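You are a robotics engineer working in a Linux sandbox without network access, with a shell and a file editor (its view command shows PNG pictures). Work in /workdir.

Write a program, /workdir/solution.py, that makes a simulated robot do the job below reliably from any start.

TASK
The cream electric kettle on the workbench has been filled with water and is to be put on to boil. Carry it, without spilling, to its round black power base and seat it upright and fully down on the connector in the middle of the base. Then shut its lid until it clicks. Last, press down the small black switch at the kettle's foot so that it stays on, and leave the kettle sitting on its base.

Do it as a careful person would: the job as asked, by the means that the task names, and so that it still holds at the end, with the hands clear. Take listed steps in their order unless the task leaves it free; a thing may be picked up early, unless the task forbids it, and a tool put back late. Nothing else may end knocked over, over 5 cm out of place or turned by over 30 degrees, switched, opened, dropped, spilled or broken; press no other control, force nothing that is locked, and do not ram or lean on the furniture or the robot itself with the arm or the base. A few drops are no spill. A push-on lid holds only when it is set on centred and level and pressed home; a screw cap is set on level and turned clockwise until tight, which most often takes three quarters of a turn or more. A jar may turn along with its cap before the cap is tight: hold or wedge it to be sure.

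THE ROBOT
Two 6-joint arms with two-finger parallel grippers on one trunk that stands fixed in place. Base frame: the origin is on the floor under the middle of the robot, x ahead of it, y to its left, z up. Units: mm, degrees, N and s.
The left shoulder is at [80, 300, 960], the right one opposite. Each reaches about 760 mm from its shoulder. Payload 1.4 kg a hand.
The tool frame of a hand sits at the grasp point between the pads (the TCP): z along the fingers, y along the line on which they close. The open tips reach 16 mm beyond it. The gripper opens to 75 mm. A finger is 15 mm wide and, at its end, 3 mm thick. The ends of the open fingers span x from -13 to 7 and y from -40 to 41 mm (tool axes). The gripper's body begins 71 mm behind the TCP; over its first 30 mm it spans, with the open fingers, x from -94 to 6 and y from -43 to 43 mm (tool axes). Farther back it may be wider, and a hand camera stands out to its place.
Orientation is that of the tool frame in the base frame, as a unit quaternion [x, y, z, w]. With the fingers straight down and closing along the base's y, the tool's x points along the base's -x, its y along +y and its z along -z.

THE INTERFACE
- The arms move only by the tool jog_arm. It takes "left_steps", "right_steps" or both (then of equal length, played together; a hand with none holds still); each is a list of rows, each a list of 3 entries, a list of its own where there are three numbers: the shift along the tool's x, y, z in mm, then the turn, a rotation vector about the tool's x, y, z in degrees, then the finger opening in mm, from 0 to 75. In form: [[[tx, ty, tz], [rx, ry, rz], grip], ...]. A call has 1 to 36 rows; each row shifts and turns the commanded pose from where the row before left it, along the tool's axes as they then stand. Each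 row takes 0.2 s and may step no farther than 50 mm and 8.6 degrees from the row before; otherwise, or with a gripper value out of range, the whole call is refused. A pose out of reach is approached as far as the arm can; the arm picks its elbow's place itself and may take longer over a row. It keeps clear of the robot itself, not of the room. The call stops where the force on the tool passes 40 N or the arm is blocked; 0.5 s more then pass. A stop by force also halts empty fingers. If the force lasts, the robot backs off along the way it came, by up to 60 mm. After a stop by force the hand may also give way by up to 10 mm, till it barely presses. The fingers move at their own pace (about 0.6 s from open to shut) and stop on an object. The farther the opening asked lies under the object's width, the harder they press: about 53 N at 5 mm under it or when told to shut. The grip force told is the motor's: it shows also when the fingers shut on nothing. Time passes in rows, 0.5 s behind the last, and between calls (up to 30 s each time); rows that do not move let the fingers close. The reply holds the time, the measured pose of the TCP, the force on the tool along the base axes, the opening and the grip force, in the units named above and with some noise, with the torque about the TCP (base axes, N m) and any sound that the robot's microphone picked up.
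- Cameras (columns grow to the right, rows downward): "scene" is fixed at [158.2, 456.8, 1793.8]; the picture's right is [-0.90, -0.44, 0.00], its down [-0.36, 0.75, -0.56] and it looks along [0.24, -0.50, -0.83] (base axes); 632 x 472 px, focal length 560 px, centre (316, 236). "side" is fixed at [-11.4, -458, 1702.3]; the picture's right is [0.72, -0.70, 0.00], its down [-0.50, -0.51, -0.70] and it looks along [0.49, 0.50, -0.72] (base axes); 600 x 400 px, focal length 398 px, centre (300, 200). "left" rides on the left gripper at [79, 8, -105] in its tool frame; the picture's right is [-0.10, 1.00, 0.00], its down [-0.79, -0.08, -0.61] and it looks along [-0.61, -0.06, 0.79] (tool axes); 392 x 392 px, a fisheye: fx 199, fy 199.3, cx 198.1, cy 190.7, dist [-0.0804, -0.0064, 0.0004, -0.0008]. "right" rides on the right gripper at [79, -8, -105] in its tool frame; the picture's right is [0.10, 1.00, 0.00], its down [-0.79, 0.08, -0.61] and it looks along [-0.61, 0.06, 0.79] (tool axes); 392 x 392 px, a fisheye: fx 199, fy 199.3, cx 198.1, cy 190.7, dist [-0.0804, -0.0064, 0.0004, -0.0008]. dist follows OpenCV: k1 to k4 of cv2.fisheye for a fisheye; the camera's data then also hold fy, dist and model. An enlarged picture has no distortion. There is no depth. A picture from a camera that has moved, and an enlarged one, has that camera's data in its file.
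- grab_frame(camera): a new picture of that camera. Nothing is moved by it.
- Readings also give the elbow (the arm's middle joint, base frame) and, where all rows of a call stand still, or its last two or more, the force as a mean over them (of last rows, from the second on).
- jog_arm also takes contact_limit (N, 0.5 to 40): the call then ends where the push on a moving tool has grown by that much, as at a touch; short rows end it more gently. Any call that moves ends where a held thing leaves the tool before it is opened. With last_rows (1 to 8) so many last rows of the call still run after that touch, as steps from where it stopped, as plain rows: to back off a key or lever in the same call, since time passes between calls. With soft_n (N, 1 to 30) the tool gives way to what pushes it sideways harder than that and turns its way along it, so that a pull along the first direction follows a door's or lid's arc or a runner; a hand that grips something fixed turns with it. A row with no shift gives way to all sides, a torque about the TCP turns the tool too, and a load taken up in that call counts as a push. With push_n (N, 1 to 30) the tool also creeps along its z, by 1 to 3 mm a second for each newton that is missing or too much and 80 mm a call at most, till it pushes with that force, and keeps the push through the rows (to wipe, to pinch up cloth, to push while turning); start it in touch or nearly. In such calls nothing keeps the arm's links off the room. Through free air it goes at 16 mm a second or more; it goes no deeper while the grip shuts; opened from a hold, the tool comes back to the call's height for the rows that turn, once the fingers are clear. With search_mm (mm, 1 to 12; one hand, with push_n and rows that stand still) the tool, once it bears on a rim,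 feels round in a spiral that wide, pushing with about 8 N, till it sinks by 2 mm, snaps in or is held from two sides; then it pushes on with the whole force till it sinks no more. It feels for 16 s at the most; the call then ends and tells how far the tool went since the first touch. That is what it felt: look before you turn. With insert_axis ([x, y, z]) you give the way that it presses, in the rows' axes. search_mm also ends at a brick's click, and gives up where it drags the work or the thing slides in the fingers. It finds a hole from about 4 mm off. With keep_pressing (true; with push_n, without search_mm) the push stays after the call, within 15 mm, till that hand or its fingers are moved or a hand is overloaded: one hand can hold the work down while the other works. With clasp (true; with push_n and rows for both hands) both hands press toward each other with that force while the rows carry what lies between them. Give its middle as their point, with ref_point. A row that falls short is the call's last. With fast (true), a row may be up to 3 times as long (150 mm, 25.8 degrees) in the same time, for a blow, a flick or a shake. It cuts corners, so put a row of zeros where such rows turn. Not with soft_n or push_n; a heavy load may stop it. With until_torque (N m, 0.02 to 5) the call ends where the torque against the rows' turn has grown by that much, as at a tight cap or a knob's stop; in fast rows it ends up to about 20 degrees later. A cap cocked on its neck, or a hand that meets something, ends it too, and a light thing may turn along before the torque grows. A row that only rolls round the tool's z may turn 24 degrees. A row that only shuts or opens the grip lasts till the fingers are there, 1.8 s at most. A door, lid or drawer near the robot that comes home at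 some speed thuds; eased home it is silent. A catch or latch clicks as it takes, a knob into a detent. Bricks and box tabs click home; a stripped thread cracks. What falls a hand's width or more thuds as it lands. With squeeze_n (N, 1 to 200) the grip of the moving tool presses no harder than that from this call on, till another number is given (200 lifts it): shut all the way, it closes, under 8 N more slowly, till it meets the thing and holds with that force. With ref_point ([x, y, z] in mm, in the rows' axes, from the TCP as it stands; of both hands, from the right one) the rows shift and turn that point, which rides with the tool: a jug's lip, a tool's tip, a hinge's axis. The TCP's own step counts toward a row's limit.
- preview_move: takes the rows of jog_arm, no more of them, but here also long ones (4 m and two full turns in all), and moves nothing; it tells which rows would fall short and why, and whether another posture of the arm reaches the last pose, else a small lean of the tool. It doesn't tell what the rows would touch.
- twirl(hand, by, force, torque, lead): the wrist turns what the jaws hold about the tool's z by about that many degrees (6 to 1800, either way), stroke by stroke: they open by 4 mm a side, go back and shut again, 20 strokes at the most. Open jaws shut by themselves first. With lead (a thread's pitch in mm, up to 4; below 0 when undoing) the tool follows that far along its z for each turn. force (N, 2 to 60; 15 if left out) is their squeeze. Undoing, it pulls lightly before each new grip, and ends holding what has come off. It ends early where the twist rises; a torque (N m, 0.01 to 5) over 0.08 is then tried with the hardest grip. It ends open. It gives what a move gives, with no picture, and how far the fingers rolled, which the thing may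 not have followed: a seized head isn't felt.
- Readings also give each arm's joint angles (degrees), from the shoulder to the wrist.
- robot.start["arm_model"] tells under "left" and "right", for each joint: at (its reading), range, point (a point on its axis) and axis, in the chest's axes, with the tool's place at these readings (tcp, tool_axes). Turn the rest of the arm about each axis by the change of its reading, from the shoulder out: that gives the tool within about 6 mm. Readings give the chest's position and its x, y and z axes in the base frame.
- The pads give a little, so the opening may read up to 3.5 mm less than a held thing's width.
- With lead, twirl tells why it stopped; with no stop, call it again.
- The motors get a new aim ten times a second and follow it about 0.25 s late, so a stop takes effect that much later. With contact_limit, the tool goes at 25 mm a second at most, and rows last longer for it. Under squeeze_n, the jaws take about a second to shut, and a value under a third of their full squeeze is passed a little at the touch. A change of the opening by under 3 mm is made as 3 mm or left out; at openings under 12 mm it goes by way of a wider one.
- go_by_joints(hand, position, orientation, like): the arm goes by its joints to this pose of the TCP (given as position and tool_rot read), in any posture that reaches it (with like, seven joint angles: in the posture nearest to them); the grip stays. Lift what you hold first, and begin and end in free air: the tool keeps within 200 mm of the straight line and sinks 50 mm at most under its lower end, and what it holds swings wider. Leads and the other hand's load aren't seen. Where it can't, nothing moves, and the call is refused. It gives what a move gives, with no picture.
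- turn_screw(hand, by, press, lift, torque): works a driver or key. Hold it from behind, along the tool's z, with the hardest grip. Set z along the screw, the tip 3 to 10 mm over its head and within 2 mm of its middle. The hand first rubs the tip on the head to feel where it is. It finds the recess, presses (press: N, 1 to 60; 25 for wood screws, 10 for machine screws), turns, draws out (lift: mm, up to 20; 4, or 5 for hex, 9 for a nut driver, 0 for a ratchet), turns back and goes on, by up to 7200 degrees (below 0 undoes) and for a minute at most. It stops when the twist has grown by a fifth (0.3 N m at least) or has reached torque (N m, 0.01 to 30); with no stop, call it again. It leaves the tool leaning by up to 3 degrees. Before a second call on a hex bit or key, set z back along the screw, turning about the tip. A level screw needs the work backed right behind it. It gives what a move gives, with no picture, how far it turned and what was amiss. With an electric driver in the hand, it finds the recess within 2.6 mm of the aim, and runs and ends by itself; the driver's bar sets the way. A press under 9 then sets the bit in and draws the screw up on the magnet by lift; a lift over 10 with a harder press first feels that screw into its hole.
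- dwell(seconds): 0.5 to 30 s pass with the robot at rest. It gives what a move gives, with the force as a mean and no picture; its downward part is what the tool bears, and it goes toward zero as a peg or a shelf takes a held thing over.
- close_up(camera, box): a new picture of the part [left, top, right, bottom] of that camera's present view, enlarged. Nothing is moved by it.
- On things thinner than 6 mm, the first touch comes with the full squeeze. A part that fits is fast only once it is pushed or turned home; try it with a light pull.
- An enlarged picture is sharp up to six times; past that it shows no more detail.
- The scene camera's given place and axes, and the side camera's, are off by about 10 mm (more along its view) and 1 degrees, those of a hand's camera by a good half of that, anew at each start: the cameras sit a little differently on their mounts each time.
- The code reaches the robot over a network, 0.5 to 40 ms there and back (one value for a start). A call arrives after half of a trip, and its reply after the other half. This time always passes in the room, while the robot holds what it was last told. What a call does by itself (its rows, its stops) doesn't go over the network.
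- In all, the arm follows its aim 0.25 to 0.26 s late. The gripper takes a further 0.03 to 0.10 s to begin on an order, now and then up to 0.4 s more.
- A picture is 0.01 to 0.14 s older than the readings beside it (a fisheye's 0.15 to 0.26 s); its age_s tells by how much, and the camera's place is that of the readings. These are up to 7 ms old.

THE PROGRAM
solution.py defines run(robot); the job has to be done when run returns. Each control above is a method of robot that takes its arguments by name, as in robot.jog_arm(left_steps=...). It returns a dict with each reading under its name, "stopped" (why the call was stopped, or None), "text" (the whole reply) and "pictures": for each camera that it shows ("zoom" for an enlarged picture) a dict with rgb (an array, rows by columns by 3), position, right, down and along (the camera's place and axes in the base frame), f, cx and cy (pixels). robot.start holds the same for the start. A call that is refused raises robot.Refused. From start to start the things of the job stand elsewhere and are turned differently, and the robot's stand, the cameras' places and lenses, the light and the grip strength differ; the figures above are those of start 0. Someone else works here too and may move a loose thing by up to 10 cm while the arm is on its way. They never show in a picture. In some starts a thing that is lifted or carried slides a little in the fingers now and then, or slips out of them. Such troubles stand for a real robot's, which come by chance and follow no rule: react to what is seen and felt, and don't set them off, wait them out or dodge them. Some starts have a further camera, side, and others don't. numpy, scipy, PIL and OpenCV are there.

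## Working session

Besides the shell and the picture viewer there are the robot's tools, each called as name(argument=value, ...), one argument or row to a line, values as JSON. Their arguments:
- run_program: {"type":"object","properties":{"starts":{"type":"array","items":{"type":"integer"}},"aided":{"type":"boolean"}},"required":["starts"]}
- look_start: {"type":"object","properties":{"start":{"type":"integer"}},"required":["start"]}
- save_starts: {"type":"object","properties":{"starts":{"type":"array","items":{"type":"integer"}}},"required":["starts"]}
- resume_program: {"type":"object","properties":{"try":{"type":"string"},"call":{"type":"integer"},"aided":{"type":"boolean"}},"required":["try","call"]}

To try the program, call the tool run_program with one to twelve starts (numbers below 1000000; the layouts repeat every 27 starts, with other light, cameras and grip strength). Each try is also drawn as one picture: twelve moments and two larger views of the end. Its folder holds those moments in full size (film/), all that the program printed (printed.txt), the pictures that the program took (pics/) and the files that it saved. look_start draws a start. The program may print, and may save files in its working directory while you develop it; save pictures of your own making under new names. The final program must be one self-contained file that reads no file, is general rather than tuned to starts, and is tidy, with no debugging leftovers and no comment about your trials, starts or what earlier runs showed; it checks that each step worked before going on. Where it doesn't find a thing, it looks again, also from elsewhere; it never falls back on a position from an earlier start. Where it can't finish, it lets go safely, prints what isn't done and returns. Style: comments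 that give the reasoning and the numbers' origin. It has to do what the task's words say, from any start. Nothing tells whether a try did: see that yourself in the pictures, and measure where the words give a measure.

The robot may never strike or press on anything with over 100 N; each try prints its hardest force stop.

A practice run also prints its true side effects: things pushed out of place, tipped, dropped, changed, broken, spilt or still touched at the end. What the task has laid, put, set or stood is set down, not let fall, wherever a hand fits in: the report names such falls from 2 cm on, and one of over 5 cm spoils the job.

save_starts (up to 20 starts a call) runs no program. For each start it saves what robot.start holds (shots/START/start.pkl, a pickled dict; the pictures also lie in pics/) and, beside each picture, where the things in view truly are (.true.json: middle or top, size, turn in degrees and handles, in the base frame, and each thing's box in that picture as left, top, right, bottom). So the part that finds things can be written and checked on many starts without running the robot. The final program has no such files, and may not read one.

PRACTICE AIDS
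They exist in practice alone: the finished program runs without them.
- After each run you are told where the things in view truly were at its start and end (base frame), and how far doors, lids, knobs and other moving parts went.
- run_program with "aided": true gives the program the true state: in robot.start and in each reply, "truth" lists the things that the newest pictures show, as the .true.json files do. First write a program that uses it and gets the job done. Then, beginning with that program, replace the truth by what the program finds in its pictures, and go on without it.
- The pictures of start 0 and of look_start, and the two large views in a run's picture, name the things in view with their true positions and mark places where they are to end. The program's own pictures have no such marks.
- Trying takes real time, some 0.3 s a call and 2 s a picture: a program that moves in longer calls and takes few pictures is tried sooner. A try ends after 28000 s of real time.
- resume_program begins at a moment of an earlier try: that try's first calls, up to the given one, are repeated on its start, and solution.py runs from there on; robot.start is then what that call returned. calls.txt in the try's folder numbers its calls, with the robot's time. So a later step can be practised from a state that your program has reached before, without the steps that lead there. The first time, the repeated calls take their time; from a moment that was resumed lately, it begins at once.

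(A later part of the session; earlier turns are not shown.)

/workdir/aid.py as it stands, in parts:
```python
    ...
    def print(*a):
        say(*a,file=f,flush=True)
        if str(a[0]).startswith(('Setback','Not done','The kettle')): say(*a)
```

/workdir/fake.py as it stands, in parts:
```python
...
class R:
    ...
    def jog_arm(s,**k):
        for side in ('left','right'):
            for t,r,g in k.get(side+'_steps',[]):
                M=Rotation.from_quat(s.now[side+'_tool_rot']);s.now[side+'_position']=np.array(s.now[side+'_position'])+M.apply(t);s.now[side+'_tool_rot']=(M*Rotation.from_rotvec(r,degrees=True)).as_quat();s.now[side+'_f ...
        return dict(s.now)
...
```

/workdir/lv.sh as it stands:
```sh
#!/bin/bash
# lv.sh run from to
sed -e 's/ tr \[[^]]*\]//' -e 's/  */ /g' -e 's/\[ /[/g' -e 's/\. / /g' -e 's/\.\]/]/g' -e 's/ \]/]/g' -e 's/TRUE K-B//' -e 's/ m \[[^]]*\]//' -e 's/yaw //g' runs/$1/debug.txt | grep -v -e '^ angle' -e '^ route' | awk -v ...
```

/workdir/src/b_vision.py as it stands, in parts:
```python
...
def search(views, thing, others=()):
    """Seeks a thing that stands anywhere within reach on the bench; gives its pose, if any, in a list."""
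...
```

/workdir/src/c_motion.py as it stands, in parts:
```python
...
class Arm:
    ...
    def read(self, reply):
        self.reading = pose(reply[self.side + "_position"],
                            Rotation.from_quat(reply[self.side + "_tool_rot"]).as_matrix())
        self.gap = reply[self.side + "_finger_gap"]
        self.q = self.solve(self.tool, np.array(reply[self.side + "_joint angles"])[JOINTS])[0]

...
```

run_program(
  starts=[7,8,11,13,15,17,19,21],
  aided=true,
)

```text
start 7: the program ran to its end; ended at 134 s after 115 calls; force stops 0; side effects: none; picture: runs/020_start7/film.png
truly, at the start (base frame, mm): kettle middle [597.0, 53.0, 957.0], turned 176.0 degrees; kettle base top [676.0, -177.0, 876.0], turned -81.0 degrees; kettle lid middle [575.0, 54.0, 1115.0], turned to 81.9 degrees (shut 0.0, open 82.0); kettle switch middle [580.0, 151.0, 881.0], turned to -0.0 degrees (shut 0.0, open 14.0); plastic sheet middle [587.0, 312.0, 860.0], turned -89.0 degrees; blister mould middle [586.0, 457.0, 862.0], turned -89.0 degrees; radio volume knob middle [615.0, -480.0, 915.0], turned to 0.0 degrees (shut 0.0, open 270.0); radio middle [666.0, -427.0, 955.0], turned -89.0 degrees; kettle base middle [676.0, -177.0, 871.0], turned 99.0 degrees; radio tuning knob middle [615.0, -527.0, 915.0], turned to 0.0 degrees (shut 0.0, open 270.0); tea drawer middle [676.0, -297.0, 724.0], slid to 0.0 (shut 0.0, open 330.0); scenery drawer middle [671.0, 233.0, 724.0], slid to 0.0 (shut 0.0, open 330.0); vacuum former vacuum key middle [736.0, 253.0, 901.0], slid to -0.0 (shut 0.0, open 3.0); vacuum former power switch middle [734.0, 403.0, 901.0], turned to -12.0 degrees (shut -12.0, open 12.0); filament spool middle [594.0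, 622.0, 892.0], turned 121.0 degrees; battery charger volts knob middle [818.0, -343.0, 937.0], turned to 0.0 degrees (shut 0.0, open 270.0)
truly, at the end (base frame, mm): kettle middle [648.0, -161.0, 973.0], turned 150.0 degrees; kettle base top [676.0, -177.0, 876.0], turned -81.0 degrees; kettle lid middle [672.0, -176.0, 1074.0], turned to -0.0 degrees (shut 0.0, open 82.0); kettle switch middle [675.0, -67.0, 888.0], turned to 14.0 degrees (shut 0.0, open 14.0); plastic sheet middle [587.0, 312.0, 860.0], turned -89.0 degrees; radio middle [666.0, -427.0, 955.0], turned -89.0 degrees; radio volume knob middle [615.0, -480.0, 915.0], turned to 0.0 degrees (shut 0.0, open 270.0)
truly, parts that move: kettle lid turns from 0 (shut) to 82 (open) degrees: 81.9 at the start, -0 to 82 on the way, -0 at the end; kettle switch turns from 0 (shut) to 14 (open) degrees: -0 at the start, -0 to 14 on the way, 14 at the end; radio volume knob turns from 0 (shut) to 270 (open) degrees: 0 at the start, 0 to 0 on the way, 0 at the end; radio tuning knob turns from 0 (shut) to 270 (open) degrees: 0 at the start, 0 to 0 on the way, 0 at the end; tea drawer slides from 0 (shut) to 330 (open) mm: 0 at the start, 0 to 0 on the way, 0 at the end; scenery drawer slides from 0 (shut) to 330 (open) mm: 0 at the start, 0 to 0 on the way, 0 at the end; vacuum former vacuum key slides from 0 (shut) to 3 (open) mm: -0 at the start, -0 to -0 on the way, -0 at the end; vacuum former power switch turns from -12 (shut) to 12 (open) degrees: -12 at the start, -12 to -12 on the way, -12 at the end
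The kettle sits on its base, shut and switched on.

start 8: the program ran to its end; ended at 141 s after 121 calls; force stops 0; side effects: none; picture: runs/020_start8/film.png
truly, at the start (base frame, mm): kettle middle [590.0, 24.0, 954.0], turned -94.0 degrees; kettle base top [623.0, -227.0, 872.0], turned -107.0 degrees; kettle lid middle [589.0, 3.0, 1112.0], turned to 81.9 degrees (shut 0.0, open 82.0); kettle switch middle [492.0, 8.0, 878.0], turned to -0.0 degrees (shut 0.0, open 14.0); plastic sheet middle [544.0, 270.0, 857.0], turned -94.0 degrees; blister mould middle [556.0, 415.0, 859.0], turned -94.0 degrees; kettle base middle [623.0, -227.0, 867.0], turned 73.0 degrees; radio middle [559.0, -473.0, 952.0], turned -94.0 degrees; radio volume knob middle [504.0, -521.0, 912.0], turned to 0.0 degrees (shut 0.0, open 270.0); tea drawer middle [581.0, -344.0, 721.0], slid to 0.0 (shut 0.0, open 330.0); radio tuning knob middle [500.0, -568.0, 912.0], turned to 0.0 degrees (shut 0.0, open 270.0); scenery drawer middle [621.0, 184.0, 720.0], slid to 0.0 (shut 0.0, open 330.0); vacuum former power switch middle [699.0, 348.0, 897.0], turned to -12.0 degrees (shut -12.0, open 12.0); vacuum former vacuum key middle [688.0, 199.0, 898.0], slid to -0.0 (shut 0.0, open 3.0); filament spool middle [578.0, 579.0, 888.0], turned 116.0 degrees; battery charger volts knob middle [718.0, -403.0, 934.0], turned to 0.0 degrees (shut 0.0, open 270.0)
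truly, at the end (base frame, mm): kettle middle [593.0, -232.0, 970.0], turned -175.0 degrees; kettle base top [623.0, -227.0, 872.0], turned -107.0 degrees; kettle lid middle [621.0, -230.0, 1070.0], turned to -0.0 degrees (shut 0.0, open 82.0); kettle switch middle [561.0, -139.0, 884.0], turned to 14.0 degrees (shut 0.0, open 14.0); plastic sheet middle [544.0, 270.0, 857.0], turned -94.0 degrees; radio middle [559.0, -473.0, 952.0], turned -94.0 degrees; blister mould middle [556.0, 415.0, 859.0], turned -94.0 degrees; radio volume knob middle [504.0, -521.0, 912.0], turned to 0.0 degrees (shut 0.0, open 270.0); kettle base middle [623.0, -227.0, 867.0], turned 73.0 degrees
truly, parts that move: kettle lid turns from 0 (shut) to 82 (open) degrees: 81.9 at the start, -0 to 81.9 on the way, -0 at the end; kettle switch turns from 0 (shut) to 14 (open) degrees: -0 at the start, -0 to 14 on the way, 14 at the end; radio volume knob turns from 0 (shut) to 270 (open) degrees: 0 at the start, 0 to 0 on the way, 0 at the end; tea drawer slides from 0 (shut) to 330 (open) mm: 0 at the start, 0 to 0 on the way, 0 at the end; radio tuning knob turns from 0 (shut) to 270 (open) degrees: 0 at the start, 0 to 0 on the way, 0 at the end; scenery drawer slides from 0 (shut) to 330 (open) mm: 0 at the start, 0 to 0 on the way, 0 at the end; vacuum former power switch turns from -12 (shut) to 12 (open) degrees: -12 at the start, -12 to -12 on the way, -12 at the end; vacuum former vacuum key slides from 0 (shut) to 3 (open) mm: -0 at the start, -0 to -0 on the way, -0 at the end
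The kettle sits on its base, shut and switched on.

start 11: the program ran to its end; ended at 149 s after 126 calls; force stops 0; side effects: none; picture: runs/020_start11/film.png
truly, at the start (base frame, mm): kettle middle [546.0, 32.0, 954.0], turned -90.0 degrees; kettle base top [596.0, -199.0, 873.0], turned -2.0 degrees; kettle lid middle [547.0, 11.0, 1113.0], turned to 81.9 degrees (shut 0.0, open 82.0); kettle switch middle [450.0, 8.0, 878.0], turned to -0.0 degrees (shut 0.0, open 14.0); plastic sheet middle [480.0, 274.0, 857.0], turned -90.0 degrees; blister mould middle [479.0, 419.0, 860.0], turned -90.0 degrees; kettle base middle [596.0, -199.0, 868.0], turned 178.0 degrees; radio middle [556.0, -466.0, 952.0], turned -90.0 degrees; tea drawer middle [568.0, -336.0, 721.0], slid to 0.0 (shut 0.0, open 330.0); radio volume knob middle [505.0, -518.0, 912.0], turned to 0.0 degrees (shut 0.0, open 270.0); scenery drawer middle [564.0, 194.0, 721.0], slid to 0.0 (shut 0.0, open 330.0); radio tuning knob middle [506.0, -565.0, 912.0], turned to 0.0 degrees (shut 0.0, open 270.0); filament spool middle [488.0, 584.0, 889.0], turned 120.0 degrees; battery charger volts knob middle [709.0, -383.0, 934.0], turned to 0.0 degrees (shut 0.0, open 270.0); vacuum former middle [740.0, 275.0, 902.0], turned -90.0 degrees; battery charger amps knob middle [710.0, -468.0, 934.0], turned to 0.0 degrees (shut 0.0, open 270.0)
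truly, at the end (base frame, mm): kettle middle [560.0, -200.0, 970.0], turned -176.0 degrees; kettle base top [596.0, -199.0, 873.0], turned -2.0 degrees; kettle lid middle [588.0, -199.0, 1071.0], turned to -0.0 degrees (shut 0.0, open 82.0); kettle switch middle [530.0, -106.0, 885.0], turned to 14.0 degrees (shut 0.0, open 14.0); plastic sheet middle [480.0, 274.0, 857.0], turned -90.0 degrees; radio middle [556.0, -466.0, 952.0], turned -90.0 degrees; blister mould middle [479.0, 419.0, 860.0], turned -90.0 degrees; radio volume knob middle [505.0, -518.0, 912.0], turned to 0.0 degrees (shut 0.0, open 270.0); kettle base middle [596.0, -199.0, 868.0], turned 178.0 degrees; radio tuning knob middle [506.0, -565.0, 912.0], turned to 0.0 degrees (shut 0.0, open 270.0); vacuum former vacuum key middle [629.0, 214.0, 898.0], slid to -0.0 (shut 0.0, open 3.0); vacuum former power switch middle [627.0, 364.0, 898.0], turned to -12.0 degrees (shut -12.0, open 12.0)
truly, parts that move: kettle lid turns from 0 (shut) to 82 (open) degrees: 81.9 at the start, -0 to 81.9 on the way, -0 at the end; kettle switch turns from 0 (shut) to 14 (open) degrees: -0 at the start, -0 to 14 on the way, 14 at the end; tea drawer slides from 0 (shut) to 330 (open) mm: 0 at the start, 0 to 0 on the way, 0 at the end; radio volume knob turns from 0 (shut) to 270 (open) degrees: 0 at the start, 0 to 0 on the way, 0 at the end; scenery drawer slides from 0 (shut) to 330 (open) mm: 0 at the start, 0 to 0 on the way, 0 at the end; radio tuning knob turns from 0 (shut) to 270 (open) degrees: 0 at the start, 0 to 0 on the way, 0 at the end; battery charger volts knob turns from 0 (shut) to 270 (open) degrees: 0 at the start, 0 to 0 on the way, 0 at the end; battery charger amps knob turns from 0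 (shut) to 270 (open) degrees: 0 at the start, 0 to 0 on the way, 0 at the end
The kettle sits on its base, shut and switched on.

start 13: the program ran to its end; ended at 137 s after 114 calls; force stops 0; side effects: none; picture: runs/020_start13/film.png
truly, at the start (base frame, mm): kettle middle [501.0, 41.0, 952.0], turned -177.0 degrees; kettle base top [585.0, -199.0, 871.0], turned -175.0 degrees; kettle lid middle [479.0, 39.0, 1111.0], turned to 81.9 degrees (shut 0.0, open 82.0); kettle switch middle [472.0, 136.0, 877.0], turned to -0.0 degrees (shut 0.0, open 14.0); plastic sheet middle [497.0, 300.0, 856.0], turned -94.0 degrees; blister mould middle [509.0, 445.0, 858.0], turned -94.0 degrees; radio volume knob middle [456.0, -491.0, 910.0], turned to 0.0 degrees (shut 0.0, open 270.0); radio middle [512.0, -443.0, 951.0], turned -94.0 degrees; scenery drawer middle [574.0, 214.0, 719.0], slid to 0.0 (shut 0.0, open 330.0); vacuum former power switch middle [652.0, 378.0, 896.0], turned to -12.0 degrees (shut -12.0, open 12.0); radio tuning knob middle [453.0, -538.0, 910.0], turned to 0.0 degrees (shut 0.0, open 270.0); tea drawer middle [534.0, -315.0, 719.0], slid to 0.0 (shut 0.0, open 330.0); kettle base middle [585.0, -199.0, 866.0], turned 5.0 degrees; filament spool middle [531.0, 608.0, 887.0], turned 116.0 degrees; vacuum former middle [757.0, 280.0, 901.0], turned -94.0 degrees; battery charger volts knob middle [671.0, -373.0, 933.0], turned to 0.0 degrees (shut 0.0, open 270.0)
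truly, at the end (base frame, mm): kettle middle [557.0, -183.0, 968.0], turned 150.0 degrees; kettle base top [585.0, -199.0, 871.0], turned -175.0 degrees; kettle lid middle [581.0, -198.0, 1069.0], turned to -0.0 degrees (shut 0.0, open 82.0); kettle switch middle [585.0, -89.0, 883.0], turned to 14.0 degrees (shut 0.0, open 14.0); radio middle [512.0, -443.0, 951.0], turned -94.0 degrees; radio volume knob middle [456.0, -491.0, 910.0], turned to 0.0 degrees (shut 0.0, open 270.0); plastic sheet middle [497.0, 300.0, 856.0], turned -94.0 degrees; radio tuning knob middle [453.0, -538.0, 910.0], turned to 0.0 degrees (shut 0.0, open 270.0); blister mould middle [509.0, 445.0, 858.0], turned -94.0 degrees; kettle base middle [585.0, -199.0, 866.0], turned 5.0 degrees; vacuum former vacuum key middle [641.0, 229.0, 896.0], slid to -0.0 (shut 0.0, open 3.0); battery charger volts knob middle [671.0, -373.0, 933.0], turned to 0.0 degrees (shut 0.0, open 270.0); vacuum former power switch middle [652.0, 378.0, 896.0], turned to -12.0 degrees (shut -12.0, open 12.0)
truly, parts that move: kettle lid turns from 0 (shut) to 82 (open) degrees: 81.9 at the start, -0 to 81.9 on the way, -0 at the end; kettle switch turns from 0 (shut) to 14 (open) degrees: -0 at the start, -0 to 14 on the way, 14 at the end; radio volume knob turns from 0 (shut) to 270 (open) degrees: 0 at the start, 0 to 0 on the way, 0 at the end; scenery drawer slides from 0 (shut) to 330 (open) mm: 0 at the start, 0 to 0 on the way, 0 at the end; vacuum former power switch turns from -12 (shut) to 12 (open) degrees: -12 at the start, -12 to -12 on the way, -12 at the end; radio tuning knob turns from 0 (shut) to 270 (open) degrees: 0 at the start, 0 to 0 on the way, 0 at the end; tea drawer slides from 0 (shut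) to 330 (open) mm: 0 at the start, 0 to 0 on the way, 0 at the end; battery charger volts knob turns from 0 (shut) to 270 (open) degrees: 0 at the start, 0 to 0 on the way, 0 at the end
The kettle sits on its base, shut and switched on.

start 15: the program ran to its end; ended at 154 s after 139 calls; force stops 0; side effects: none; picture: runs/020_start15/film.png
truly, at the start (base frame, mm): kettle middle [584.0, 60.0, 959.0], turned -89.0 degrees; kettle base top [606.0, -155.0, 878.0], turned -91.0 degrees; kettle lid middle [585.0, 38.0, 1117.0], turned to 81.9 degrees (shut 0.0, open 82.0); kettle switch middle [487.0, 34.0, 883.0], turned to -0.0 degrees (shut 0.0, open 14.0); plastic sheet middle [514.0, 300.0, 862.0], turned -89.0 degrees; blister mould middle [511.0, 445.0, 864.0], turned -89.0 degrees; radio volume knob middle [550.0, -491.0, 917.0], turned to 0.0 degrees (shut 0.0, open 270.0); kettle base middle [606.0, -155.0, 873.0], turned 89.0 degrees; radio middle [600.0, -439.0, 957.0], turned -89.0 degrees; tea drawer middle [610.0, -308.0, 726.0], slid to 0.0 (shut 0.0, open 330.0); scenery drawer middle [599.0, 222.0, 726.0], slid to 0.0 (shut 0.0, open 330.0); vacuum former vacuum key middle [664.0, 243.0, 903.0], slid to -0.0 (shut 0.0, open 3.0); vacuum former power switch middle [660.0, 393.0, 903.0], turned to -12.0 degrees (shut -12.0, open 12.0); radio tuning knob middle [550.0, -538.0, 917.0], turned to 0.0 degrees (shut 0.0, open 270.0); filament spool middle [518.0, 610.0, 894.0], turned 121.0 degrees; battery charger volts knob middle [752.0, -353.0, 939.0], turned to 0.0 degrees (shut 0.0, open 270.0)
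truly, at the end (base frame, mm): kettle middle [571.0, -158.0, 975.0], turned -175.0 degrees; kettle base top [606.0, -155.0, 878.0], turned -91.0 degrees; kettle lid middle [599.0, -156.0, 1076.0], turned to -0.0 degrees (shut 0.0, open 82.0); kettle switch middle [539.0, -65.0, 890.0], turned to 14.0 degrees (shut 0.0, open 14.0); plastic sheet middle [514.0, 300.0, 862.0], turned -89.0 degrees; radio middle [600.0, -439.0, 957.0], turned -89.0 degrees; blister mould middle [511.0, 445.0, 864.0], turned -89.0 degrees; radio volume knob middle [550.0, -491.0, 917.0], turned to 0.0 degrees (shut 0.0, open 270.0); vacuum former vacuum key middle [664.0, 243.0, 903.0], slid to -0.0 (shut 0.0, open 3.0); radio tuning knob middle [550.0, -538.0, 917.0], turned to 0.0 degrees (shut 0.0, open 270.0); kettle base middle [606.0, -155.0, 873.0], turned 89.0 degrees; vacuum former power switch middle [660.0, 393.0, 903.0], turned to -12.0 degrees (shut -12.0, open 12.0)
truly, parts that move: kettle lid turns from 0 (shut) to 82 (open) degrees: 81.9 at the start, -0 to 81.9 on the way, -0 at the end; kettle switch turns from 0 (shut) to 14 (open) degrees: -0 at the start, -0 to 14 on the way, 14 at the end; radio volume knob turns from 0 (shut) to 270 (open) degrees: 0 at the start, 0 to 0 on the way, 0 at the end; tea drawer slides from 0 (shut) to 330 (open) mm: 0 at the start, 0 to 0 on the way, 0 at the end; scenery drawer slides from 0 (shut) to 330 (open) mm: 0 at the start, 0 to 0 on the way, 0 at the end; vacuum former vacuum key slides from 0 (shut) to 3 (open) mm: -0 at the start, -0 to -0 on the way, -0 at the end; vacuum former power switch turns from -12 (shut) to 12 (open) degrees: -12 at the start, -12 to -12 on the way, -12 at the end; radio tuning knob turns from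 0 (shut) to 270 (open) degrees: 0 at the start, 0 to 0 on the way, 0 at the end
The kettle sits on its base, shut and switched on.

start 17: the program ran to its end; ended at 142 s after 125 calls; force stops 0; side effects: none; picture: runs/020_start17/film.png
truly, at the start (base frame, mm): kettle middle [557.0, 29.0, 959.0], turned -90.0 degrees; kettle base top [613.0, -220.0, 877.0], turned 176.0 degrees; kettle lid middle [557.0, 8.0, 1117.0], turned to 81.9 degrees (shut 0.0, open 82.0); kettle switch middle [460.0, 6.0, 883.0], turned to -0.0 degrees (shut 0.0, open 14.0); plastic sheet middle [493.0, 271.0, 862.0], turned -90.0 degrees; blister mould middle [493.0, 416.0, 864.0], turned -90.0 degrees; kettle base middle [613.0, -220.0, 872.0], turned -4.0 degrees; radio middle [562.0, -469.0, 957.0], turned -90.0 degrees; tea drawer middle [574.0, -339.0, 726.0], slid to 0.0 (shut 0.0, open 330.0); radio volume knob middle [510.0, -521.0, 917.0], turned to 0.0 degrees (shut 0.0, open 270.0); vacuum former power switch middle [641.0, 361.0, 902.0], turned to -12.0 degrees (shut -12.0, open 12.0); vacuum former vacuum key middle [641.0, 211.0, 903.0], slid to -0.0 (shut 0.0, open 3.0); scenery drawer middle [576.0, 191.0, 725.0], slid to 0.0 (shut 0.0, open 330.0); radio tuning knob middle [510.0, -568.0, 917.0], turned to 0.0 degrees (shut 0.0, open 270.0); filament spool middle [504.0, 581.0, 893.0], turned 120.0 degrees; battery charger volts knob middle [716.0, -387.0, 939.0], turned to 0.0 degrees (shut 0.0, open 270.0)
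truly, at the end (base frame, mm): kettle middle [580.0, -223.0, 975.0], turned -176.0 degrees; kettle base top [613.0, -220.0, 877.0], turned 176.0 degrees; kettle lid middle [608.0, -222.0, 1075.0], turned to -0.0 degrees (shut 0.0, open 82.0); kettle switch middle [549.0, -130.0, 889.0], turned to 14.0 degrees (shut 0.0, open 14.0); plastic sheet middle [493.0, 271.0, 862.0], turned -90.0 degrees; blister mould middle [493.0, 416.0, 864.0], turned -90.0 degrees; radio middle [562.0, -469.0, 957.0], turned -90.0 degrees; radio volume knob middle [510.0, -521.0, 917.0], turned to 0.0 degrees (shut 0.0, open 270.0); vacuum former power switch middle [641.0, 361.0, 902.0], turned to -12.0 degrees (shut -12.0, open 12.0); vacuum former vacuum key middle [641.0, 211.0, 903.0], slid to -0.0 (shut 0.0, open 3.0); kettle base middle [613.0, -220.0, 872.0], turned -4.0 degrees; radio tuning knob middle [510.0, -568.0, 917.0], turned to 0.0 degrees (shut 0.0, open 270.0); filament spool middle [504.0, 581.0, 893.0], turned 120.0 degrees
truly, parts that move: kettle lid turns from 0 (shut) to 82 (open) degrees: 81.9 at the start, -0 to 81.9 on the way, -0 at the end; kettle switch turns from 0 (shut) to 14 (open) degrees: -0 at the start, -0 to 14 on the way, 14 at the end; tea drawer slides from 0 (shut) to 330 (open) mm: 0 at the start, 0 to 0 on the way, 0 at the end; radio volume knob turns from 0 (shut) to 270 (open) degrees: 0 at the start, 0 to 0 on the way, 0 at the end; vacuum former power switch turns from -12 (shut) to 12 (open) degrees: -12 at the start, -12 to -12 on the way, -12 at the end; vacuum former vacuum key slides from 0 (shut) to 3 (open) mm: -0 at the start, -0 to -0 on the way, -0 at the end; scenery drawer slides from 0 (shut) to 330 (open) mm: 0 at the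 start, 0 to 0 on the way, 0 at the end; radio tuning knob turns from 0 (shut) to 270 (open) degrees: 0 at the start, 0 to 0 on the way, 0 at the end
The kettle sits on its base, shut and switched on.

start 19: the program ran to its end; ended at 194 s after 178 calls; force stops 0; side effects: none; picture: runs/020_start19/film.png
truly, at the start (base frame, mm): kettle middle [570.0, 70.0, 959.0], turned -87.0 degrees; kettle base top [613.0, -172.0, 878.0], turned -93.0 degrees; kettle lid middle [572.0, 48.0, 1118.0], turned to 81.9 degrees (shut 0.0, open 82.0); kettle switch middle [475.0, 41.0, 884.0], turned to -0.0 degrees (shut 0.0, open 14.0); plastic sheet middle [493.0, 308.0, 863.0], turned -87.0 degrees; blister mould middle [486.0, 453.0, 865.0], turned -87.0 degrees; radio volume knob middle [553.0, -482.0, 917.0], turned to 0.0 degrees (shut 0.0, open 270.0); radio middle [602.0, -428.0, 958.0], turned -87.0 degrees; scenery drawer middle [581.0, 232.0, 726.0], slid to 0.0 (shut 0.0, open 330.0); kettle base middle [613.0, -172.0, 873.0], turned 87.0 degrees; tea drawer middle [607.0, -297.0, 726.0], slid to 0.0 (shut 0.0, open 330.0); radio tuning knob middle [555.0, -529.0, 917.0], turned to 0.0 degrees (shut 0.0, open 270.0); filament spool middle [488.0, 618.0, 894.0], turned 123.0 degrees; vacuum former middle [753.0, 321.0, 908.0], turned -87.0 degrees; battery charger volts knob middle [751.0, -338.0, 940.0], turned to 0.0 degrees (shut 0.0, open 270.0); battery charger power button middle [757.0, -333.0, 892.0], slid to -0.0 (shut 0.0, open 2.0)
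truly, at the end (base frame, mm): kettle middle [583.0, -174.0, 975.0], turned -175.0 degrees; kettle base top [613.0, -172.0, 878.0], turned -93.0 degrees; kettle lid middle [611.0, -172.0, 1076.0], turned to -0.0 degrees (shut 0.0, open 82.0); kettle switch middle [551.0, -81.0, 890.0], turned to 14.0 degrees (shut 0.0, open 14.0); plastic sheet middle [493.0, 308.0, 863.0], turned -87.0 degrees; blister mould middle [486.0, 453.0, 865.0], turned -87.0 degrees; radio middle [602.0, -428.0, 958.0], turned -87.0 degrees; radio volume knob middle [553.0, -482.0, 917.0], turned to 0.0 degrees (shut 0.0, open 270.0); vacuum former vacuum key middle [645.0, 255.0, 903.0], slid to -0.0 (shut 0.0, open 3.0); radio tuning knob middle [555.0, -529.0, 917.0], turned to 0.0 degrees (shut 0.0, open 270.0); vacuum former power switch middle [637.0, 405.0, 903.0], turned to -12.0 degrees (shut -12.0, open 12.0); kettle base middle [613.0, -172.0, 873.0], turned 87.0 degrees
truly, parts that move: kettle lid turns from 0 (shut) to 82 (open) degrees: 81.9 at the start, -0 to 81.9 on the way, -0 at the end; kettle switch turns from 0 (shut) to 14 (open) degrees: -0 at the start, -0 to 14 on the way, 14 at the end; radio volume knob turns from 0 (shut) to 270 (open) degrees: 0 at the start, 0 to 0 on the way, 0 at the end; scenery drawer slides from 0 (shut) to 330 (open) mm: 0 at the start, 0 to 0 on the way, 0 at the end; tea drawer slides from 0 (shut) to 330 (open) mm: 0 at the start, 0 to 0 on the way, 0 at the end; radio tuning knob turns from 0 (shut) to 270 (open) degrees: 0 at the start, 0 to 0 on the way, 0 at the end; battery charger volts knob turns from 0 (shut) to 270 (open) degrees: 0 at the start, 0 to 0 on the way, 0 at the end; battery charger power button slides from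 0 (shut) to 2 (open) mm: -0 at the start, -0 to -0 on the way, -0 at the end
Setback: the kettle has slid in the fingers
The kettle sits on its base, shut and switched on.

start 21: the program ran to its end; ended at 145 s after 129 calls; force stops 0; side effects: none; picture: runs/020_start21/film.png
truly, at the start (base frame, mm): kettle middle [574.0, 98.0, 965.0], turned -90.0 degrees; kettle base top [618.0, -158.0, 884.0], turned -6.0 degrees; kettle lid middle [575.0, 76.0, 1124.0], turned to 81.9 degrees (shut 0.0, open 82.0); kettle switch middle [478.0, 74.0, 889.0], turned to -0.0 degrees (shut 0.0, open 14.0); plastic sheet middle [508.0, 339.0, 868.0], turned -90.0 degrees; blister mould middle [508.0, 484.0, 871.0], turned -90.0 degrees; scenery drawer middle [592.0, 260.0, 732.0], slid to 0.0 (shut 0.0, open 330.0); vacuum former vacuum key middle [657.0, 280.0, 909.0], slid to -0.0 (shut 0.0, open 3.0); radio volume knob middle [533.0, -453.0, 923.0], turned to 0.0 degrees (shut 0.0, open 270.0); vacuum former power switch middle [656.0, 430.0, 909.0], turned to -12.0 degrees (shut -12.0, open 12.0); radio middle [584.0, -400.0, 963.0], turned -90.0 degrees; radio tuning knob middle [533.0, -499.0, 923.0], turned to 0.0 degrees (shut 0.0, open 270.0); tea drawer middle [595.0, -270.0, 732.0], slid to 0.0 (shut 0.0, open 330.0); kettle base middle [618.0, -158.0, 879.0], turned 174.0 degrees; filament spool middle [517.0, 649.0, 900.0], turned 120.0 degrees; vacuum former middle [768.0, 340.0, 913.0], turned -90.0 degrees
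truly, at the end (base frame, mm): kettle middle [584.0, -162.0, 981.0], turned -175.0 degrees; kettle base top [618.0, -158.0, 884.0], turned -6.0 degrees; kettle lid middle [612.0, -160.0, 1082.0], turned to -0.0 degrees (shut 0.0, open 82.0); kettle switch middle [553.0, -69.0, 896.0], turned to 14.0 degrees (shut 0.0, open 14.0); plastic sheet middle [508.0, 339.0, 868.0], turned -90.0 degrees; radio middle [584.0, -400.0, 963.0], turned -90.0 degrees; radio volume knob middle [533.0, -453.0, 923.0], turned to 0.0 degrees (shut 0.0, open 270.0); blister mould middle [508.0, 484.0, 871.0], turned -90.0 degrees; radio tuning knob middle [533.0, -499.0, 923.0], turned to 0.0 degrees (shut 0.0, open 270.0); vacuum former vacuum key middle [657.0, 280.0, 909.0], slid to -0.0 (shut 0.0, open 3.0); vacuum former power switch middle [656.0, 430.0, 909.0], turned to -12.0 degrees (shut -12.0, open 12.0)
truly, parts that move: kettle lid turns from 0 (shut) to 82 (open) degrees: 81.9 at the start, -0 to 81.9 on the way, -0 at the end; kettle switch turns from 0 (shut) to 14 (open) degrees: -0 at the start, -0 to 14 on the way, 14 at the end; scenery drawer slides from 0 (shut) to 330 (open) mm: 0 at the start, 0 to 0 on the way, 0 at the end; vacuum former vacuum key slides from 0 (shut) to 3 (open) mm: -0 at the start, -0 to -0 on the way, -0 at the end; radio volume knob turns from 0 (shut) to 270 (open) degrees: 0 at the start, 0 to 0 on the way, 0 at the end; vacuum former power switch turns from -12 (shut) to 12 (open) degrees: -12 at the start, -12 to -12 on the way, -12 at the end; radio tuning knob turns from 0 (shut) to 270 (open) degrees: 0 at the start, 0 to 0 on the way, 0 at the end; tea drawer slides from 0 (shut) to 330 (open) mm: 0 at the start, 0 to 0 on the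 way, 0 at the end
The kettle sits on its base, shut and switched on.
```

```bash
cd /workdir && cat > summ.py <<'E'
import sys,glob,re,numpy as np
for pre in sys.argv[1:]:
  for run in sorted(glob.glob(f'runs/{pre}*'),key=lambda r:int(r.split('start')[1])):
    L=open(run+'/debug.txt').read().splitlines()
    num=lambda s:[float(x) for x in re.findall(r'-?\d+\.?\d*(?:e[-+]\d+)?',s)]
    T=[num(l.split('TRUE K-B')[1].split(' lid')[0]) for l in L if 'TRUE K-B' in l]
    looks=[l for l in L if re.match(r'  L\d',l)]
    seen=[num(l.split('K-B')[1].split(' B ')[0]) for l in looks]
    seen=[s for s in seen if np.hypot(s[0],s[1])<15 and s[2]<21]
    out=f"{run[5:]:14s} looks {len(looks)} searches {sum('search' in l for l in L)-2} setb {sum(l.startswith('Setback') for l in L)}"
    if seen: out+=f" seen xy<{max(np.hypot(s[0],s[1]) for s in seen):.1f} z {min(s[2] for s in seen)}..{max(s[2] for s in seen)} tilt<{max(np.hypot(s[4],s[5]) for s in seen):.1f}"
    if T:
        T=np.array(T);out+=f" | true end {T[-1,:3]} maxtilt {np.hypot(T[:,4],T[:,5]).max():.0f} maxz {T[:,2].max():.0f} Bmoved {np.linalg.norm(T[-1,6:8]-T[0,6:8]):.0f}"
    out+=' clicks '+','.join(re.search(r'W (\S+)',l).group(1) for l in L if 'click' in l)+' '+','.join(set(re.findall(r'heard: (?!click)(\w+)',' '.join(L))))+(' OK' if L[-1].startswith('The kettle') else ' '+L[-1])
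    print(out)
E
python3 summ.py 018 019 020; ./lv.sh 020_start19 | grep -B8 -A16 Setback | cut -c1-200
```

```text
018_start1     looks 167 searches 3 setb 10 | true end [-24.3 186.5   0.5] maxtilt 13 maxz 26 Bmoved 0 clicks   Not done: seating the kettle on its base, shutting the lid, switching the kettle on
018_start2     looks 24 searches 0 setb 0 seen xy<1.3 z 12.8..15.3 tilt<0.9 | true end [-1.3 -1.2 15.9] maxtilt 4 maxz 44 Bmoved 0 clicks -13,-7  OK
018_start14    looks 22 searches 0 setb 0 seen xy<3.5 z 11.4..13.6 tilt<1.3 | true end [-2.3 -1.6 15.7] maxtilt 1 maxz 37 Bmoved 0 clicks -15,-9  OK
018_start16    looks 20 searches 0 setb 0 seen xy<2.1 z 12.2..14.4 tilt<0.3 | true end [ 0.4 -0.8 16.4] maxtilt 2 maxz 34 Bmoved 0 clicks -5,-7  OK
018_start20    looks 22 searches 0 setb 0 seen xy<1.6 z 12.3..14.0 tilt<0.5 | true end [-0.4  0.6 16.4] maxtilt 1 maxz 38 Bmoved 0 clicks -13,-9  OK
018_start32    looks 21 searches 0 setb 0 seen xy<2.5 z 12.3..14.2 tilt<0.9 | true end [ 0.1 -1.5 16.5] maxtilt 1 maxz 36 Bmoved 0 clicks -9,-9  OK
019_start1     looks 53 searches 10 setb 2 seen xy<13.4 z -1.6..14.7 tilt<0.7 | true end [-0.3 -1.3 16.2] maxtilt 14 maxz 34 Bmoved 1 clicks -13,-9  OK
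019_start4     looks 25 searches 0 setb 0 seen xy<1.1 z 11.5..13.7 tilt<0.7 | true end [-1.4 -0.2 16.4] maxtilt 2 maxz 38 Bmoved 0 clicks -7,-9  OK
019_start5     looks 21 searches 0 setb 0 seen xy<1.9 z 12.7..15.7 tilt<1.4 | true end [-1.1  0.7 16.2] maxtilt 1 maxz 36 Bmoved 0 clicks -7,-9  OK
019_start6     looks 21 searches 0 setb 0 seen xy<2.9 z 12.0..14.6 tilt<0.6 | true end [-1.7 -2.6 16.2] maxtilt 1 maxz 40 Bmoved 0 clicks -15,-9  OK
020_start7     looks 21 searches 0 setb 0 seen xy<1.2 z 10.6..13.6 tilt<1.5 | true end [-1.5 -0.5 16.3] maxtilt 2 maxz 38 Bmoved 0 clicks -9,-7  OK
020_start8     looks 22 searches 0 setb 0 seen xy<3.6 z 14.1..15.4 tilt<1.4 | true end [ 1.4 -2.8 16.4] maxtilt 2 maxz 39 Bmoved 0 clicks -13,-9  OK
020_start11    looks 23 searches 0 setb 0 seen xy<4.6 z 11.7..13.5 tilt<0.7 | true end [-4.8  0.6 16.2] maxtilt 2 maxz 39 Bmoved 0 clicks -9,-5  OK
020_start13    looks 21 searches 0 setb 0 seen xy<1.8 z 12.3..14.3 tilt<0.5 | true end [-0.6 -0.3 15.9] maxtilt 1 maxz 38 Bmoved 0 clicks -9,-7  OK
020_start15    looks 25 searches 0 setb 0 seen xy<2.9 z 12.5..19.4 tilt<1.0 | true end [-3.4 -1.2 16.5] maxtilt 3 maxz 44 Bmoved 0 clicks -13,-11  OK
020_start17    looks 23 searches 0 setb 0 seen xy<2.5 z 12.3..17.6 tilt<0.9 | true end [-2.4 -1.  16.1] maxtilt 2 maxz 40 Bmoved 0 clicks -7,-9  OK
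020_start19    looks 34 searches 1 setb 1 seen xy<3.3 z 12.5..14.4 tilt<0.6 | true end [ 1.   0.5 15.6] maxtilt 15 maxz 34 Bmoved 0 clicks -9,-5  OK
020_start21    looks 23 searches 0 setb 0 seen xy<4.4 z 13.6..15.9 tilt<0.8 | true end [-2.6 -1.8 16.4] maxtilt 2 maxz 40 Bmoved 0 clicks -11,-9  OK
31   51.2 l p [604 -21 999] e [0.4 0.7 -4.2] [1.7 0.7 -0.2] W 14 F -17.2 gap 20.5/51 |  [-45 276.2 29.9] -88 ax [1.1 -2] B [613 -172 862] lid 81.9 sw 0.0
32  L9 0.9s le:.54/.54 ri:.45/.67 sc:.57/.54 K-B [-49.2 278.6 29] -87 ax [1.2 -1.7] B [628 -175 860] l [7 -3 -3] [1.4 -0 -1.9] |  [-45 276.2 29.9] -88 ax [1.1 -2] B [613 -172 862] lid 81.9 sw 0.0
33   54.8 l p [561 -56 1002] e [-2.2 -1.3 -0.2] [0.2 0 -0.5] W 14 F -14.4 gap 20.5/51 |  [-43.9 240.3 34.2] -109 ax [0.1 -0.7] B [613 -172 862] lid 81.9 sw 0.0
34  L10 0.9s le:.55/.52 ri:.49/.67 sc:.56/.39 K-B [-49.8 241.9 34] -108 ax [0.1 -0.4] B [629 -174 860] l [4 -3 -3] [0.9 0.3 -1.8] |  [-43.9 240.3 34.2] -109 ax [0.1 -0.7] B [613 -172 862] lid 81.9 sw 
35   58.4 l p [528 -74 1020] e [4 6.7 17.3] [0.1 -3.3 1.6] W 14 F -13.1 gap 22.0/51 |  [-23.9 188.2 19] -152 ax [11.2 -9.7] B [613 -172 862] lid 2.9 sw -0.0
36  L11 0.9s le:-/- ri:-/.59 sc:-/- K-B [-34.5 210.3 54.1] -127 ax [-3.3 -0.1] B [629 -174 860] l [4 -3 -3] [0.9 0.3 -1.8] |  [-23.9 188.2 19] -152 ax [11.2 -9.7] B [613 -172 862] lid 2.9 sw -0.0
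37  search [(0.1, [658.0, -424.0])]
38  L12 0.8s le:.53 ri:.59 sc:.56 K-B [-28 190.6 19.8] -151 ax [11 -9.5] B [629 -174 860] l [4 1 -3] [1.1 0.3 -1.7] |  [-23.9 188.2 19] -152 ax [11.2 -9.7] B [613 -172 862] lid 2.9 sw -0.0
39 Setback: the kettle has slid in the fingers
40  L13 0.9s le:.53/.45 ri:.59/.58 sc:.59/.68 K-B [-25.3 190.6 18.4] -151 ax [11.1 -9.1] B [627 -175 860] l [4 1 -4] [1.1 0.4 -1.7] |  [-23.9 188.2 19] -152 ax [11.2 -9.7] B [613 -172 862] lid 2.9 sw 
41   70.8 l p [530 -68 1019] e [1.4 1.6 2.4] [0 -0.2 0.2] W 14 F -11.1 gap 22.0/51 |  [-23.8 188.3 19.1] -152 ax [11.1 -9.7] B [613 -172 862] lid 2.9 sw -0.0
42   73.7 l p [528 -69 1013] e [-0.8 0.3 -3.5] [0.2 1 0.3] W 0 F -0.8 gap 22.0/51 |  [-24.2 187.7 18.6] -152 ax [11.2 -9.5] B [613 -172 862] lid 2.9 sw -0.0
43  L14 0.9s le:.53/.47 ri:.57/.59 sc:.57/.72 K-B [-25.7 190.2 18] -151 ax [11 -9.1] B [627 -175 860] l [5 -0 2] [0.9 -0.3 -1.7] |  [-24.2 187.7 18.6] -152 ax [11.2 -9.5] B [613 -172 862] lid 2.9 sw -
44   75.8 l p [528 -71 1017] e [-1.3 0.1 -4.8] [0.2 1.3 0.1] W 0 F -0.1 gap 22.3/12 |  [-25.1 187.6 18.1] -151 ax [10.8 -9] B [613 -172 862] lid 2.9 sw -0.0
45   80.1 l p [492 -67 990] e [-9.7 -17.4 -5.9] [-1.1 1.4 -3.5] W 0 F -1.1 gap 22.3/12 |  [-37.6 176.6 -0.4] -146 ax [0.1 -0] B [613 -172 862] lid 2.9 sw 0.0
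46  L15 0.9s le:.57/.51 ri:.62/.61 sc:.56/.60 K-B [-39 179.1 -0.2] -144 ax [-0.7 -0.2] B [628 -173 860] l [3 -2 2] [1.3 -0.1 -1.6] |  [-37.6 176.6 -0.4] -146 ax [0.1 -0] B [613 -172 862] lid 2.9 sw 0.
47   82.5 l p [499 -57 992] e [-1.1 -6.2 -4] [-0.4 0.8 -0.9] W 0 F -1.8 gap 52.6/1 |  [-37.6 176.6 -0.4] -146 ax [0.1 -0] B [613 -172 862] lid 2.9 sw 0.0
48   85.0 l p [448 -20 994] e [-1.8 0.1 -1.8] [0.2 0.4 -0.1] W 0 F 0.1 gap 52.2/0 |  [-37.8 177.5 -0.1] -145 ax [-0.2 -0] B [613 -172 862] lid 2.9 sw 0.0
49   90.4 l p [329 280 1183] e [-1 0.1 3.5] [0.2 -0.4 -0] W 0 F -1.5 gap 52.2/0 |  [-37.8 177.5 -0.1] -145 ax [-0.2 -0] B [613 -172 862] lid 2.9 sw 0.0
50   93.0 r p [332 -280 1176] e [1.7 0.1 -4.2] [-0.1 0.5 0.2] W 0 F -1.1 gap 74.9/0 |  [-37.8 177.5 -0.1] -145 ax [-0.2 -0] B [613 -172 862] lid 2.9 sw 0.0
51  L16 0.9s le:.52/.63 ri:.64/.58 sc:.60/.58 K-B [-39.9 179.3 -0.7] -145 ax [-0.2 0] B [628 -174 860] r [4 -9 11] [2.1 -2 1.5] |  [-37.8 177.5 -0.1] -145 ax [-0.2 -0] B [613 -172 862] lid 2.9 sw 0.0
52 PLAN takes [25.8 -1 -1 -1] puts [[40.0, -175.0], [-1.0, -175.0], [-1.0, -175.0], [18.0, 150.0]] -> 25.8 left A [628 -174 877] -175
53   96.8 r p [356 -297 1112] e [0.9 0.1 0.4] [0.2 0.1 -0] W 0 F 2.3 gap 74.9/0 |  [-37.8 177.5 -0.1] -145 ax [-0.2 -0] B [613 -172 862] lid 2.9 sw 0.0
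54   101.2 l p [383 27 1047] e [-0.5 0.7 -4.1] [0.5 0.4 0.2] W 0 F 0.4 gap 52.2/0 |  [-37.8 177.5 -0.1] -145 ax [-0.2 -0] B [613 -172 862] lid 2.9 sw 0.0
55  L17 0.7s le:.56 ri:.63 sc:.60 K-B [-40.4 178.7 -0.9] -145 ax [-0.2 0] B [628 -174 860] l [3 -1 5] [0.1 -0.5 -1.7] |  [-37.8 177.5 -0.1] -145 ax [-0.2 -0] B [613 -172 862] lid 2.9 sw 0.0
```

```bash
cd /workdir && for s in 11 15 21; do ./lv.sh 020_start$s | grep -B13 -m1 PRESSER | cut -c1-175 | sed -e 's/ B \[[^]]*\]//g' -e 's/lid.*//' ; ./lv.sh 020_start$s | tail -2 | head -1 | sed -e 's/.*|//'; echo; done
```

```text
37   68.9 l p [478 -180 998] e [-0.1 0.3 -0.7] [-0.1 -0.3 0.1] W 14 F -14.3 gap 21.0/60 |  [-7.4 48 33] -173 ax [0.3 -0.1] 
38  L13 1.0s le:.56/- ri:.40/.63 sc:.58/.63 K-B [-7.6 46.8 30.8] -172 ax [0.1 0.3] l [14 3 -17] [0.3 3.1 3.5] |  [-7.4 48 33] -173 ax [0.3 -0.1] B [596 -199 8
39   72.1 l p [487 -220 1001] e [2.5 -0.1 2.6] [0 -0.1 0.5] W 14 F -13.7 gap 21.0/60 |  [3.4 1.8 37] -176 ax [-0.1 -0.4] 
40  L14 1.0s le:.53/- ri:.38/.66 sc:.55/.62 K-B [4.3 0.9 33.3] -175 ax [0.1 -0.1] l [14 3 -19] [0.6 3.7 3.5] |  [3.4 1.8 37] -176 ax [-0.1 -0.4] B [596 -199 8
41   74.5 l p [485 -219 986] e [2.1 0.7 -6.4] [0.9 0.4 0.8] W 14 F -13.5 gap 21.0/60 |  [-1.5 4.6 22.2] -176 ax [0.4 -1.4] 
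42   75.4 l p [483 -221 993] e [-0.3 -1.1 0.1] [-0.1 -0.3 -0.2] W 14 F -16.1 gap 21.0/60 |  [-1.2 -0.8 29] -176 ax [-0.3 -0.2] 
43  L15 1.0s le:.54/- ri:.38/.63 sc:.56/.59 K-B [-0 -1.9 25.3] -175 ax [-0.4 -0] l [14 4 -22] [0.8 4 3.4] |  [-1.2 -0.8 29] -176 ax [-0.3 -0.2] B [596 -199 85
44   78.3 l p [484 -218 984] e [0.7 -0 7.1] [-0.7 -0.5 0] W 14 F -11.0 gap 21.0/60 |  [-1.4 -2.2 25.4] -176 ax [-0.8 0.5] 
45   81.3 l p [480 -218 969] e [-3.9 0.4 -7.7] [1.1 1.8 -0.3] W 0 F -1.2 gap 21.0/60 |  [-4.4 1 17.1] -176 ax [0 -0.1] 
46  L16 1.0s le:.56/- ri:.45/.56 sc:.59/.59 K-B [-4.3 0.3 12.6] -175 ax [0.1 -0.4] l [14 4 -13] [0.9 3.3 4.5] |  [-4.4 1 17.1] -176 ax [0 -0.1] B [596 -199 85
47   83.8 l p [480 -218 979] e [-3.4 0.3 -6.3] [0.8 1.5 -0.2] W 0 F -0.3 gap 52.2/0 |  [-4.8 0.6 16.2] -176 ax [-0.1 0.1] 
48   86.4 l p [475 -156 982] e [-0.6 0.6 -3.7] [0.1 0.6 0] W 0 F -0.4 gap 52.2/0 |  [-4.8 0.6 16.2] -176 ax [-0.1 0.1] 
49  L17 0.8s le:.58/- ri:.50/.55 sc:.62/.59 K-B [-2.8 -0.2 12.7] -175 ax [-0.2 0.1] l [14 4 -11] [0.7 2.8 4.4] |  [-4.8 0.6 16.2] -176 ax [-0.1 0.1] B [596 -1
50 PRESSER right room gap heading pitch [18 19.2 195 35 0]
  [-4.8 0.6 16.2] -176 ax [-0.1 0.1] B [596 -199 856] lid -0.0 sw 14.0

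42   70.5 l p [486 -189 1003] e [0.1 -1.3 -2.4] [-0.2 -0.4 0.5] W 14 F -13.9 gap 20.4/53 |  [2.7 0.9 30.3] -175 ax [-0 -0.7] 
43  L15 1.0s le:.52/- ri:.42/.63 sc:.50/.54 K-B [4.7 1.2 28.6] -175 ax [-0.4 -0.1] l [4 3 -17] [0.6 2.4 -3.6] |  [2.7 0.9 30.3] -175 ax [-0 -0.7] B [606 -155 
44   72.6 l p [488 -186 993] e [2.6 2.3 -6.4] [0.4 0.2 0.7] W 14 F -14.8 gap 20.4/53 |  [-0.3 4.6 21.1] -174 ax [0.5 -1.1] 
45   73.5 l p [485 -186 995] e [-0.6 1.7 -4.1] [0.5 0.6 -0.3] W 14 F -16.4 gap 20.4/53 |  [-4.2 1.4 22.4] -175 ax [1.2 -1] 
46  L16 0.8s le:.58/- ri:.49/.65 sc:.53/.58 K-B [-2.2 1.9 19.4] -175 ax [0.9 -0.5] l [3 3 -20] [0.7 2.4 -3.8] |  [-4.2 1.4 22.4] -175 ax [1.2 -1] B [606 -155 
47   75.3 l p [486 -189 999] e [0.7 -1.2 -0.1] [0 -0 0.2] W 14 F -17.3 gap 20.4/53 |  [-1.2 -0.8 30.1] -175 ax [0.2 -0.5] 
48  L17 1.0s le:.53/- ri:.43/.64 sc:.51/.58 K-B [0.4 -0.3 27.1] -175 ax [0.2 -0] l [3 4 -20] [0.7 2.4 -3.9] |  [-1.2 -0.8 30.1] -175 ax [0.2 -0.5] B [606 -155
49   78.3 l p [484 -189 990] e [-0.5 -1.7 6.9] [-0.3 -0 -0.1] W 14 F -10.0 gap 20.4/53 |  [-1.5 -2.9 23.4] -175 ax [-0.2 0] 
50   81.3 l p [482 -187 976] e [-2.4 1.1 -7.3] [0.9 1.9 -0.1] W 0 F -0.5 gap 20.4/53 |  [-3.4 -0.4 16.4] -175 ax [-0.3 0] 
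51  L18 0.8s le:.59/- ri:.49/.61 sc:.53/.60 K-B [-1.6 -1 12.5] -175 ax [0 0.6] l [3 3 -12] [0.8 1.5 -2.7] |  [-3.4 -0.4 16.4] -175 ax [-0.3 0] B [606 -155 861
52   83.5 l p [482 -187 985] e [-2.2 1.1 -6.8] [0.8 1.8 -0.1] W 0 F 0.7 gap 52.6/0 |  [-3.4 -0.4 16.4] -175 ax [-0.3 0] 
53   86.0 l p [476 -126 985] e [-0 0 -5.3] [0.4 0.6 -0.1] W 0 F -0.6 gap 52.6/0 |  [-3.4 -0.4 16.4] -175 ax [-0.3 0] 
54  L19 0.8s le:.61/.47 ri:.56/.64 sc:.57/.61 K-B [-1.9 -1 13.5] -175 ax [-0 0.6] l [1 5 -9] [1.2 0.7 -2.8] |  [-3.4 -0.4 16.4] -175 ax [-0.3 0] B [606 -155 8
55 PRESSER right room gap heading pitch [31.9 17.1 165 25 0]
  [-3.4 -1.2 16.5] -175 ax [-0.3 0.3] B [606 -155 861] lid -0.0 sw 14.0

37   64.7 l p [496 -142 1006] e [-0.9 0.9 0.5] [0.2 0 0.1] W 14 F -13.8 gap 20.8/56 |  [-9 56.7 33.1] -172 ax [0.4 -0.5] 
38  L13 0.8s le:.50/.49 ri:.49/.60 sc:.53/- K-B [-13.5 55.3 35.2] -172 ax [-0.5 -0.7] l [-19 -5 6] [0.6 -2.3 -2] |  [-9 56.7 33.1] -172 ax [0.4 -0.5] B [618 -
39   67.8 l p [506 -188 1008] e [0.6 -0.6 1.4] [-0.2 -0.5 -0.3] W 14 F -13.4 gap 20.8/56 |  [7.6 2.2 31] -175 ax [0.3 -0.1] 
40  L14 0.9s le:.56/- ri:.43/.61 sc:.55/.58 K-B [6.9 2.4 30] -176 ax [-0.2 -0.2] l [-16 -3 -0] [-0 -0.8 -1.1] |  [7.6 2.2 31] -175 ax [0.3 -0.1] B [618 -158 8
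41   69.8 l p [503 -189 992] e [1.2 0.8 -8.6] [0.6 0.9 0.1] W 14 F -14.1 gap 20.8/56 |  [-2.1 -0 19.4] -175 ax [1.3 -0.5] 
42   70.9 l p [503 -191 1000] e [1 -0.5 0.3] [-0.1 -0.2 0.4] W 14 F -13.9 gap 20.8/56 |  [-0.6 -1.4 29] -175 ax [0.4 0] 
43  L15 1.0s le:.57/- ri:.43/.63 sc:.54/.60 K-B [-0.1 -1.7 28.1] -175 ax [-0.2 -0.1] l [-18 -3 -1] [0.4 -0.4 -0.8] |  [-0.6 -1.4 29] -175 ax [0.4 0] B [618 -1
44   74.0 l p [501 -188 989] e [-0.4 0.4 5.4] [0 -0.1 0.2] W 14 F -10.7 gap 20.8/56 |  [-3.3 -2.2 19.8] -175 ax [0.3 0.4] 
45   76.9 l p [497 -187 979] e [-4.2 1.4 -4.3] [1.4 1.1 -0.3] W 0 F 0.1 gap 20.8/56 |  [-3.7 -2.3 16.2] -176 ax [0.2 0.2] 
46  L16 0.8s le:.60/- ri:.50/.60 sc:.56/.58 K-B [-3 -1.2 14.8] -176 ax [-0.5 -0.2] l [-19 -4 5] [0.7 -1 0] |  [-3.7 -2.3 16.2] -176 ax [0.2 0.2] B [618 -158 8
47   79.6 l p [496 -188 985] e [-4.9 1.2 -4.5] [1.4 1 -0.6] W 0 F -0.7 gap 51.8/0 |  [-3.3 -2.1 16.2] -176 ax [-0 0.2] 
48   82.1 l p [491 -127 987] e [-0.4 -0.2 -3.7] [0.4 0.4 0.2] W 0 F -0.7 gap 51.8/0 |  [-3.3 -2.1 16.2] -176 ax [-0 0.2] 
49  L17 0.9s le:.59/.45 ri:.57/.60 sc:.51/- K-B [-2.4 -1.5 15.1] -176 ax [-0.7 -0.3] l [-16 -4 6] [-0.1 -1.3 -0.2] |  [-3.3 -2.1 16.2] -176 ax [-0 0.2] B [618
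50 PRESSER right room gap heading pitch [27.4 17 165 25 0]
  [-2.6 -1.8 16.4] -175 ax [-0.2 0.3] B [618 -158 867] lid -0.0 sw 14.0
```

```bash
cd /workdir && grep -n "8[0-4]\.[0-9]" runs/020_start11/calls.txt | head -12; cat > solution.py <<'E'
import numpy as np
def run(robot):
    def show(r):
        T={t['name']:t for t in r['truth'] if 'centre' in t}
        k=np.array(T['kettle']['centre']);h=np.array(T['kettle']['handles'][0]);b=np.array(T['kettle base']['centre'])
        ax=k+(k-h)*31/93.5
        print((ax-b)[:2].round(1),(k-b)[2].round(1),b[:2])
    show(robot.start)
    for i in range(10):
        r=robot.jog_arm(left_steps=[[[-1.5,0,2],[0,0,0],0]]*3);show(r)
E
```

```text
75:75 81.3 s jog_arm
76:76 81.3 s grab_frame
77:77 81.3 s grab_frame
78:78 81.4 s close_up
79:79 83.8 s jog_arm
```

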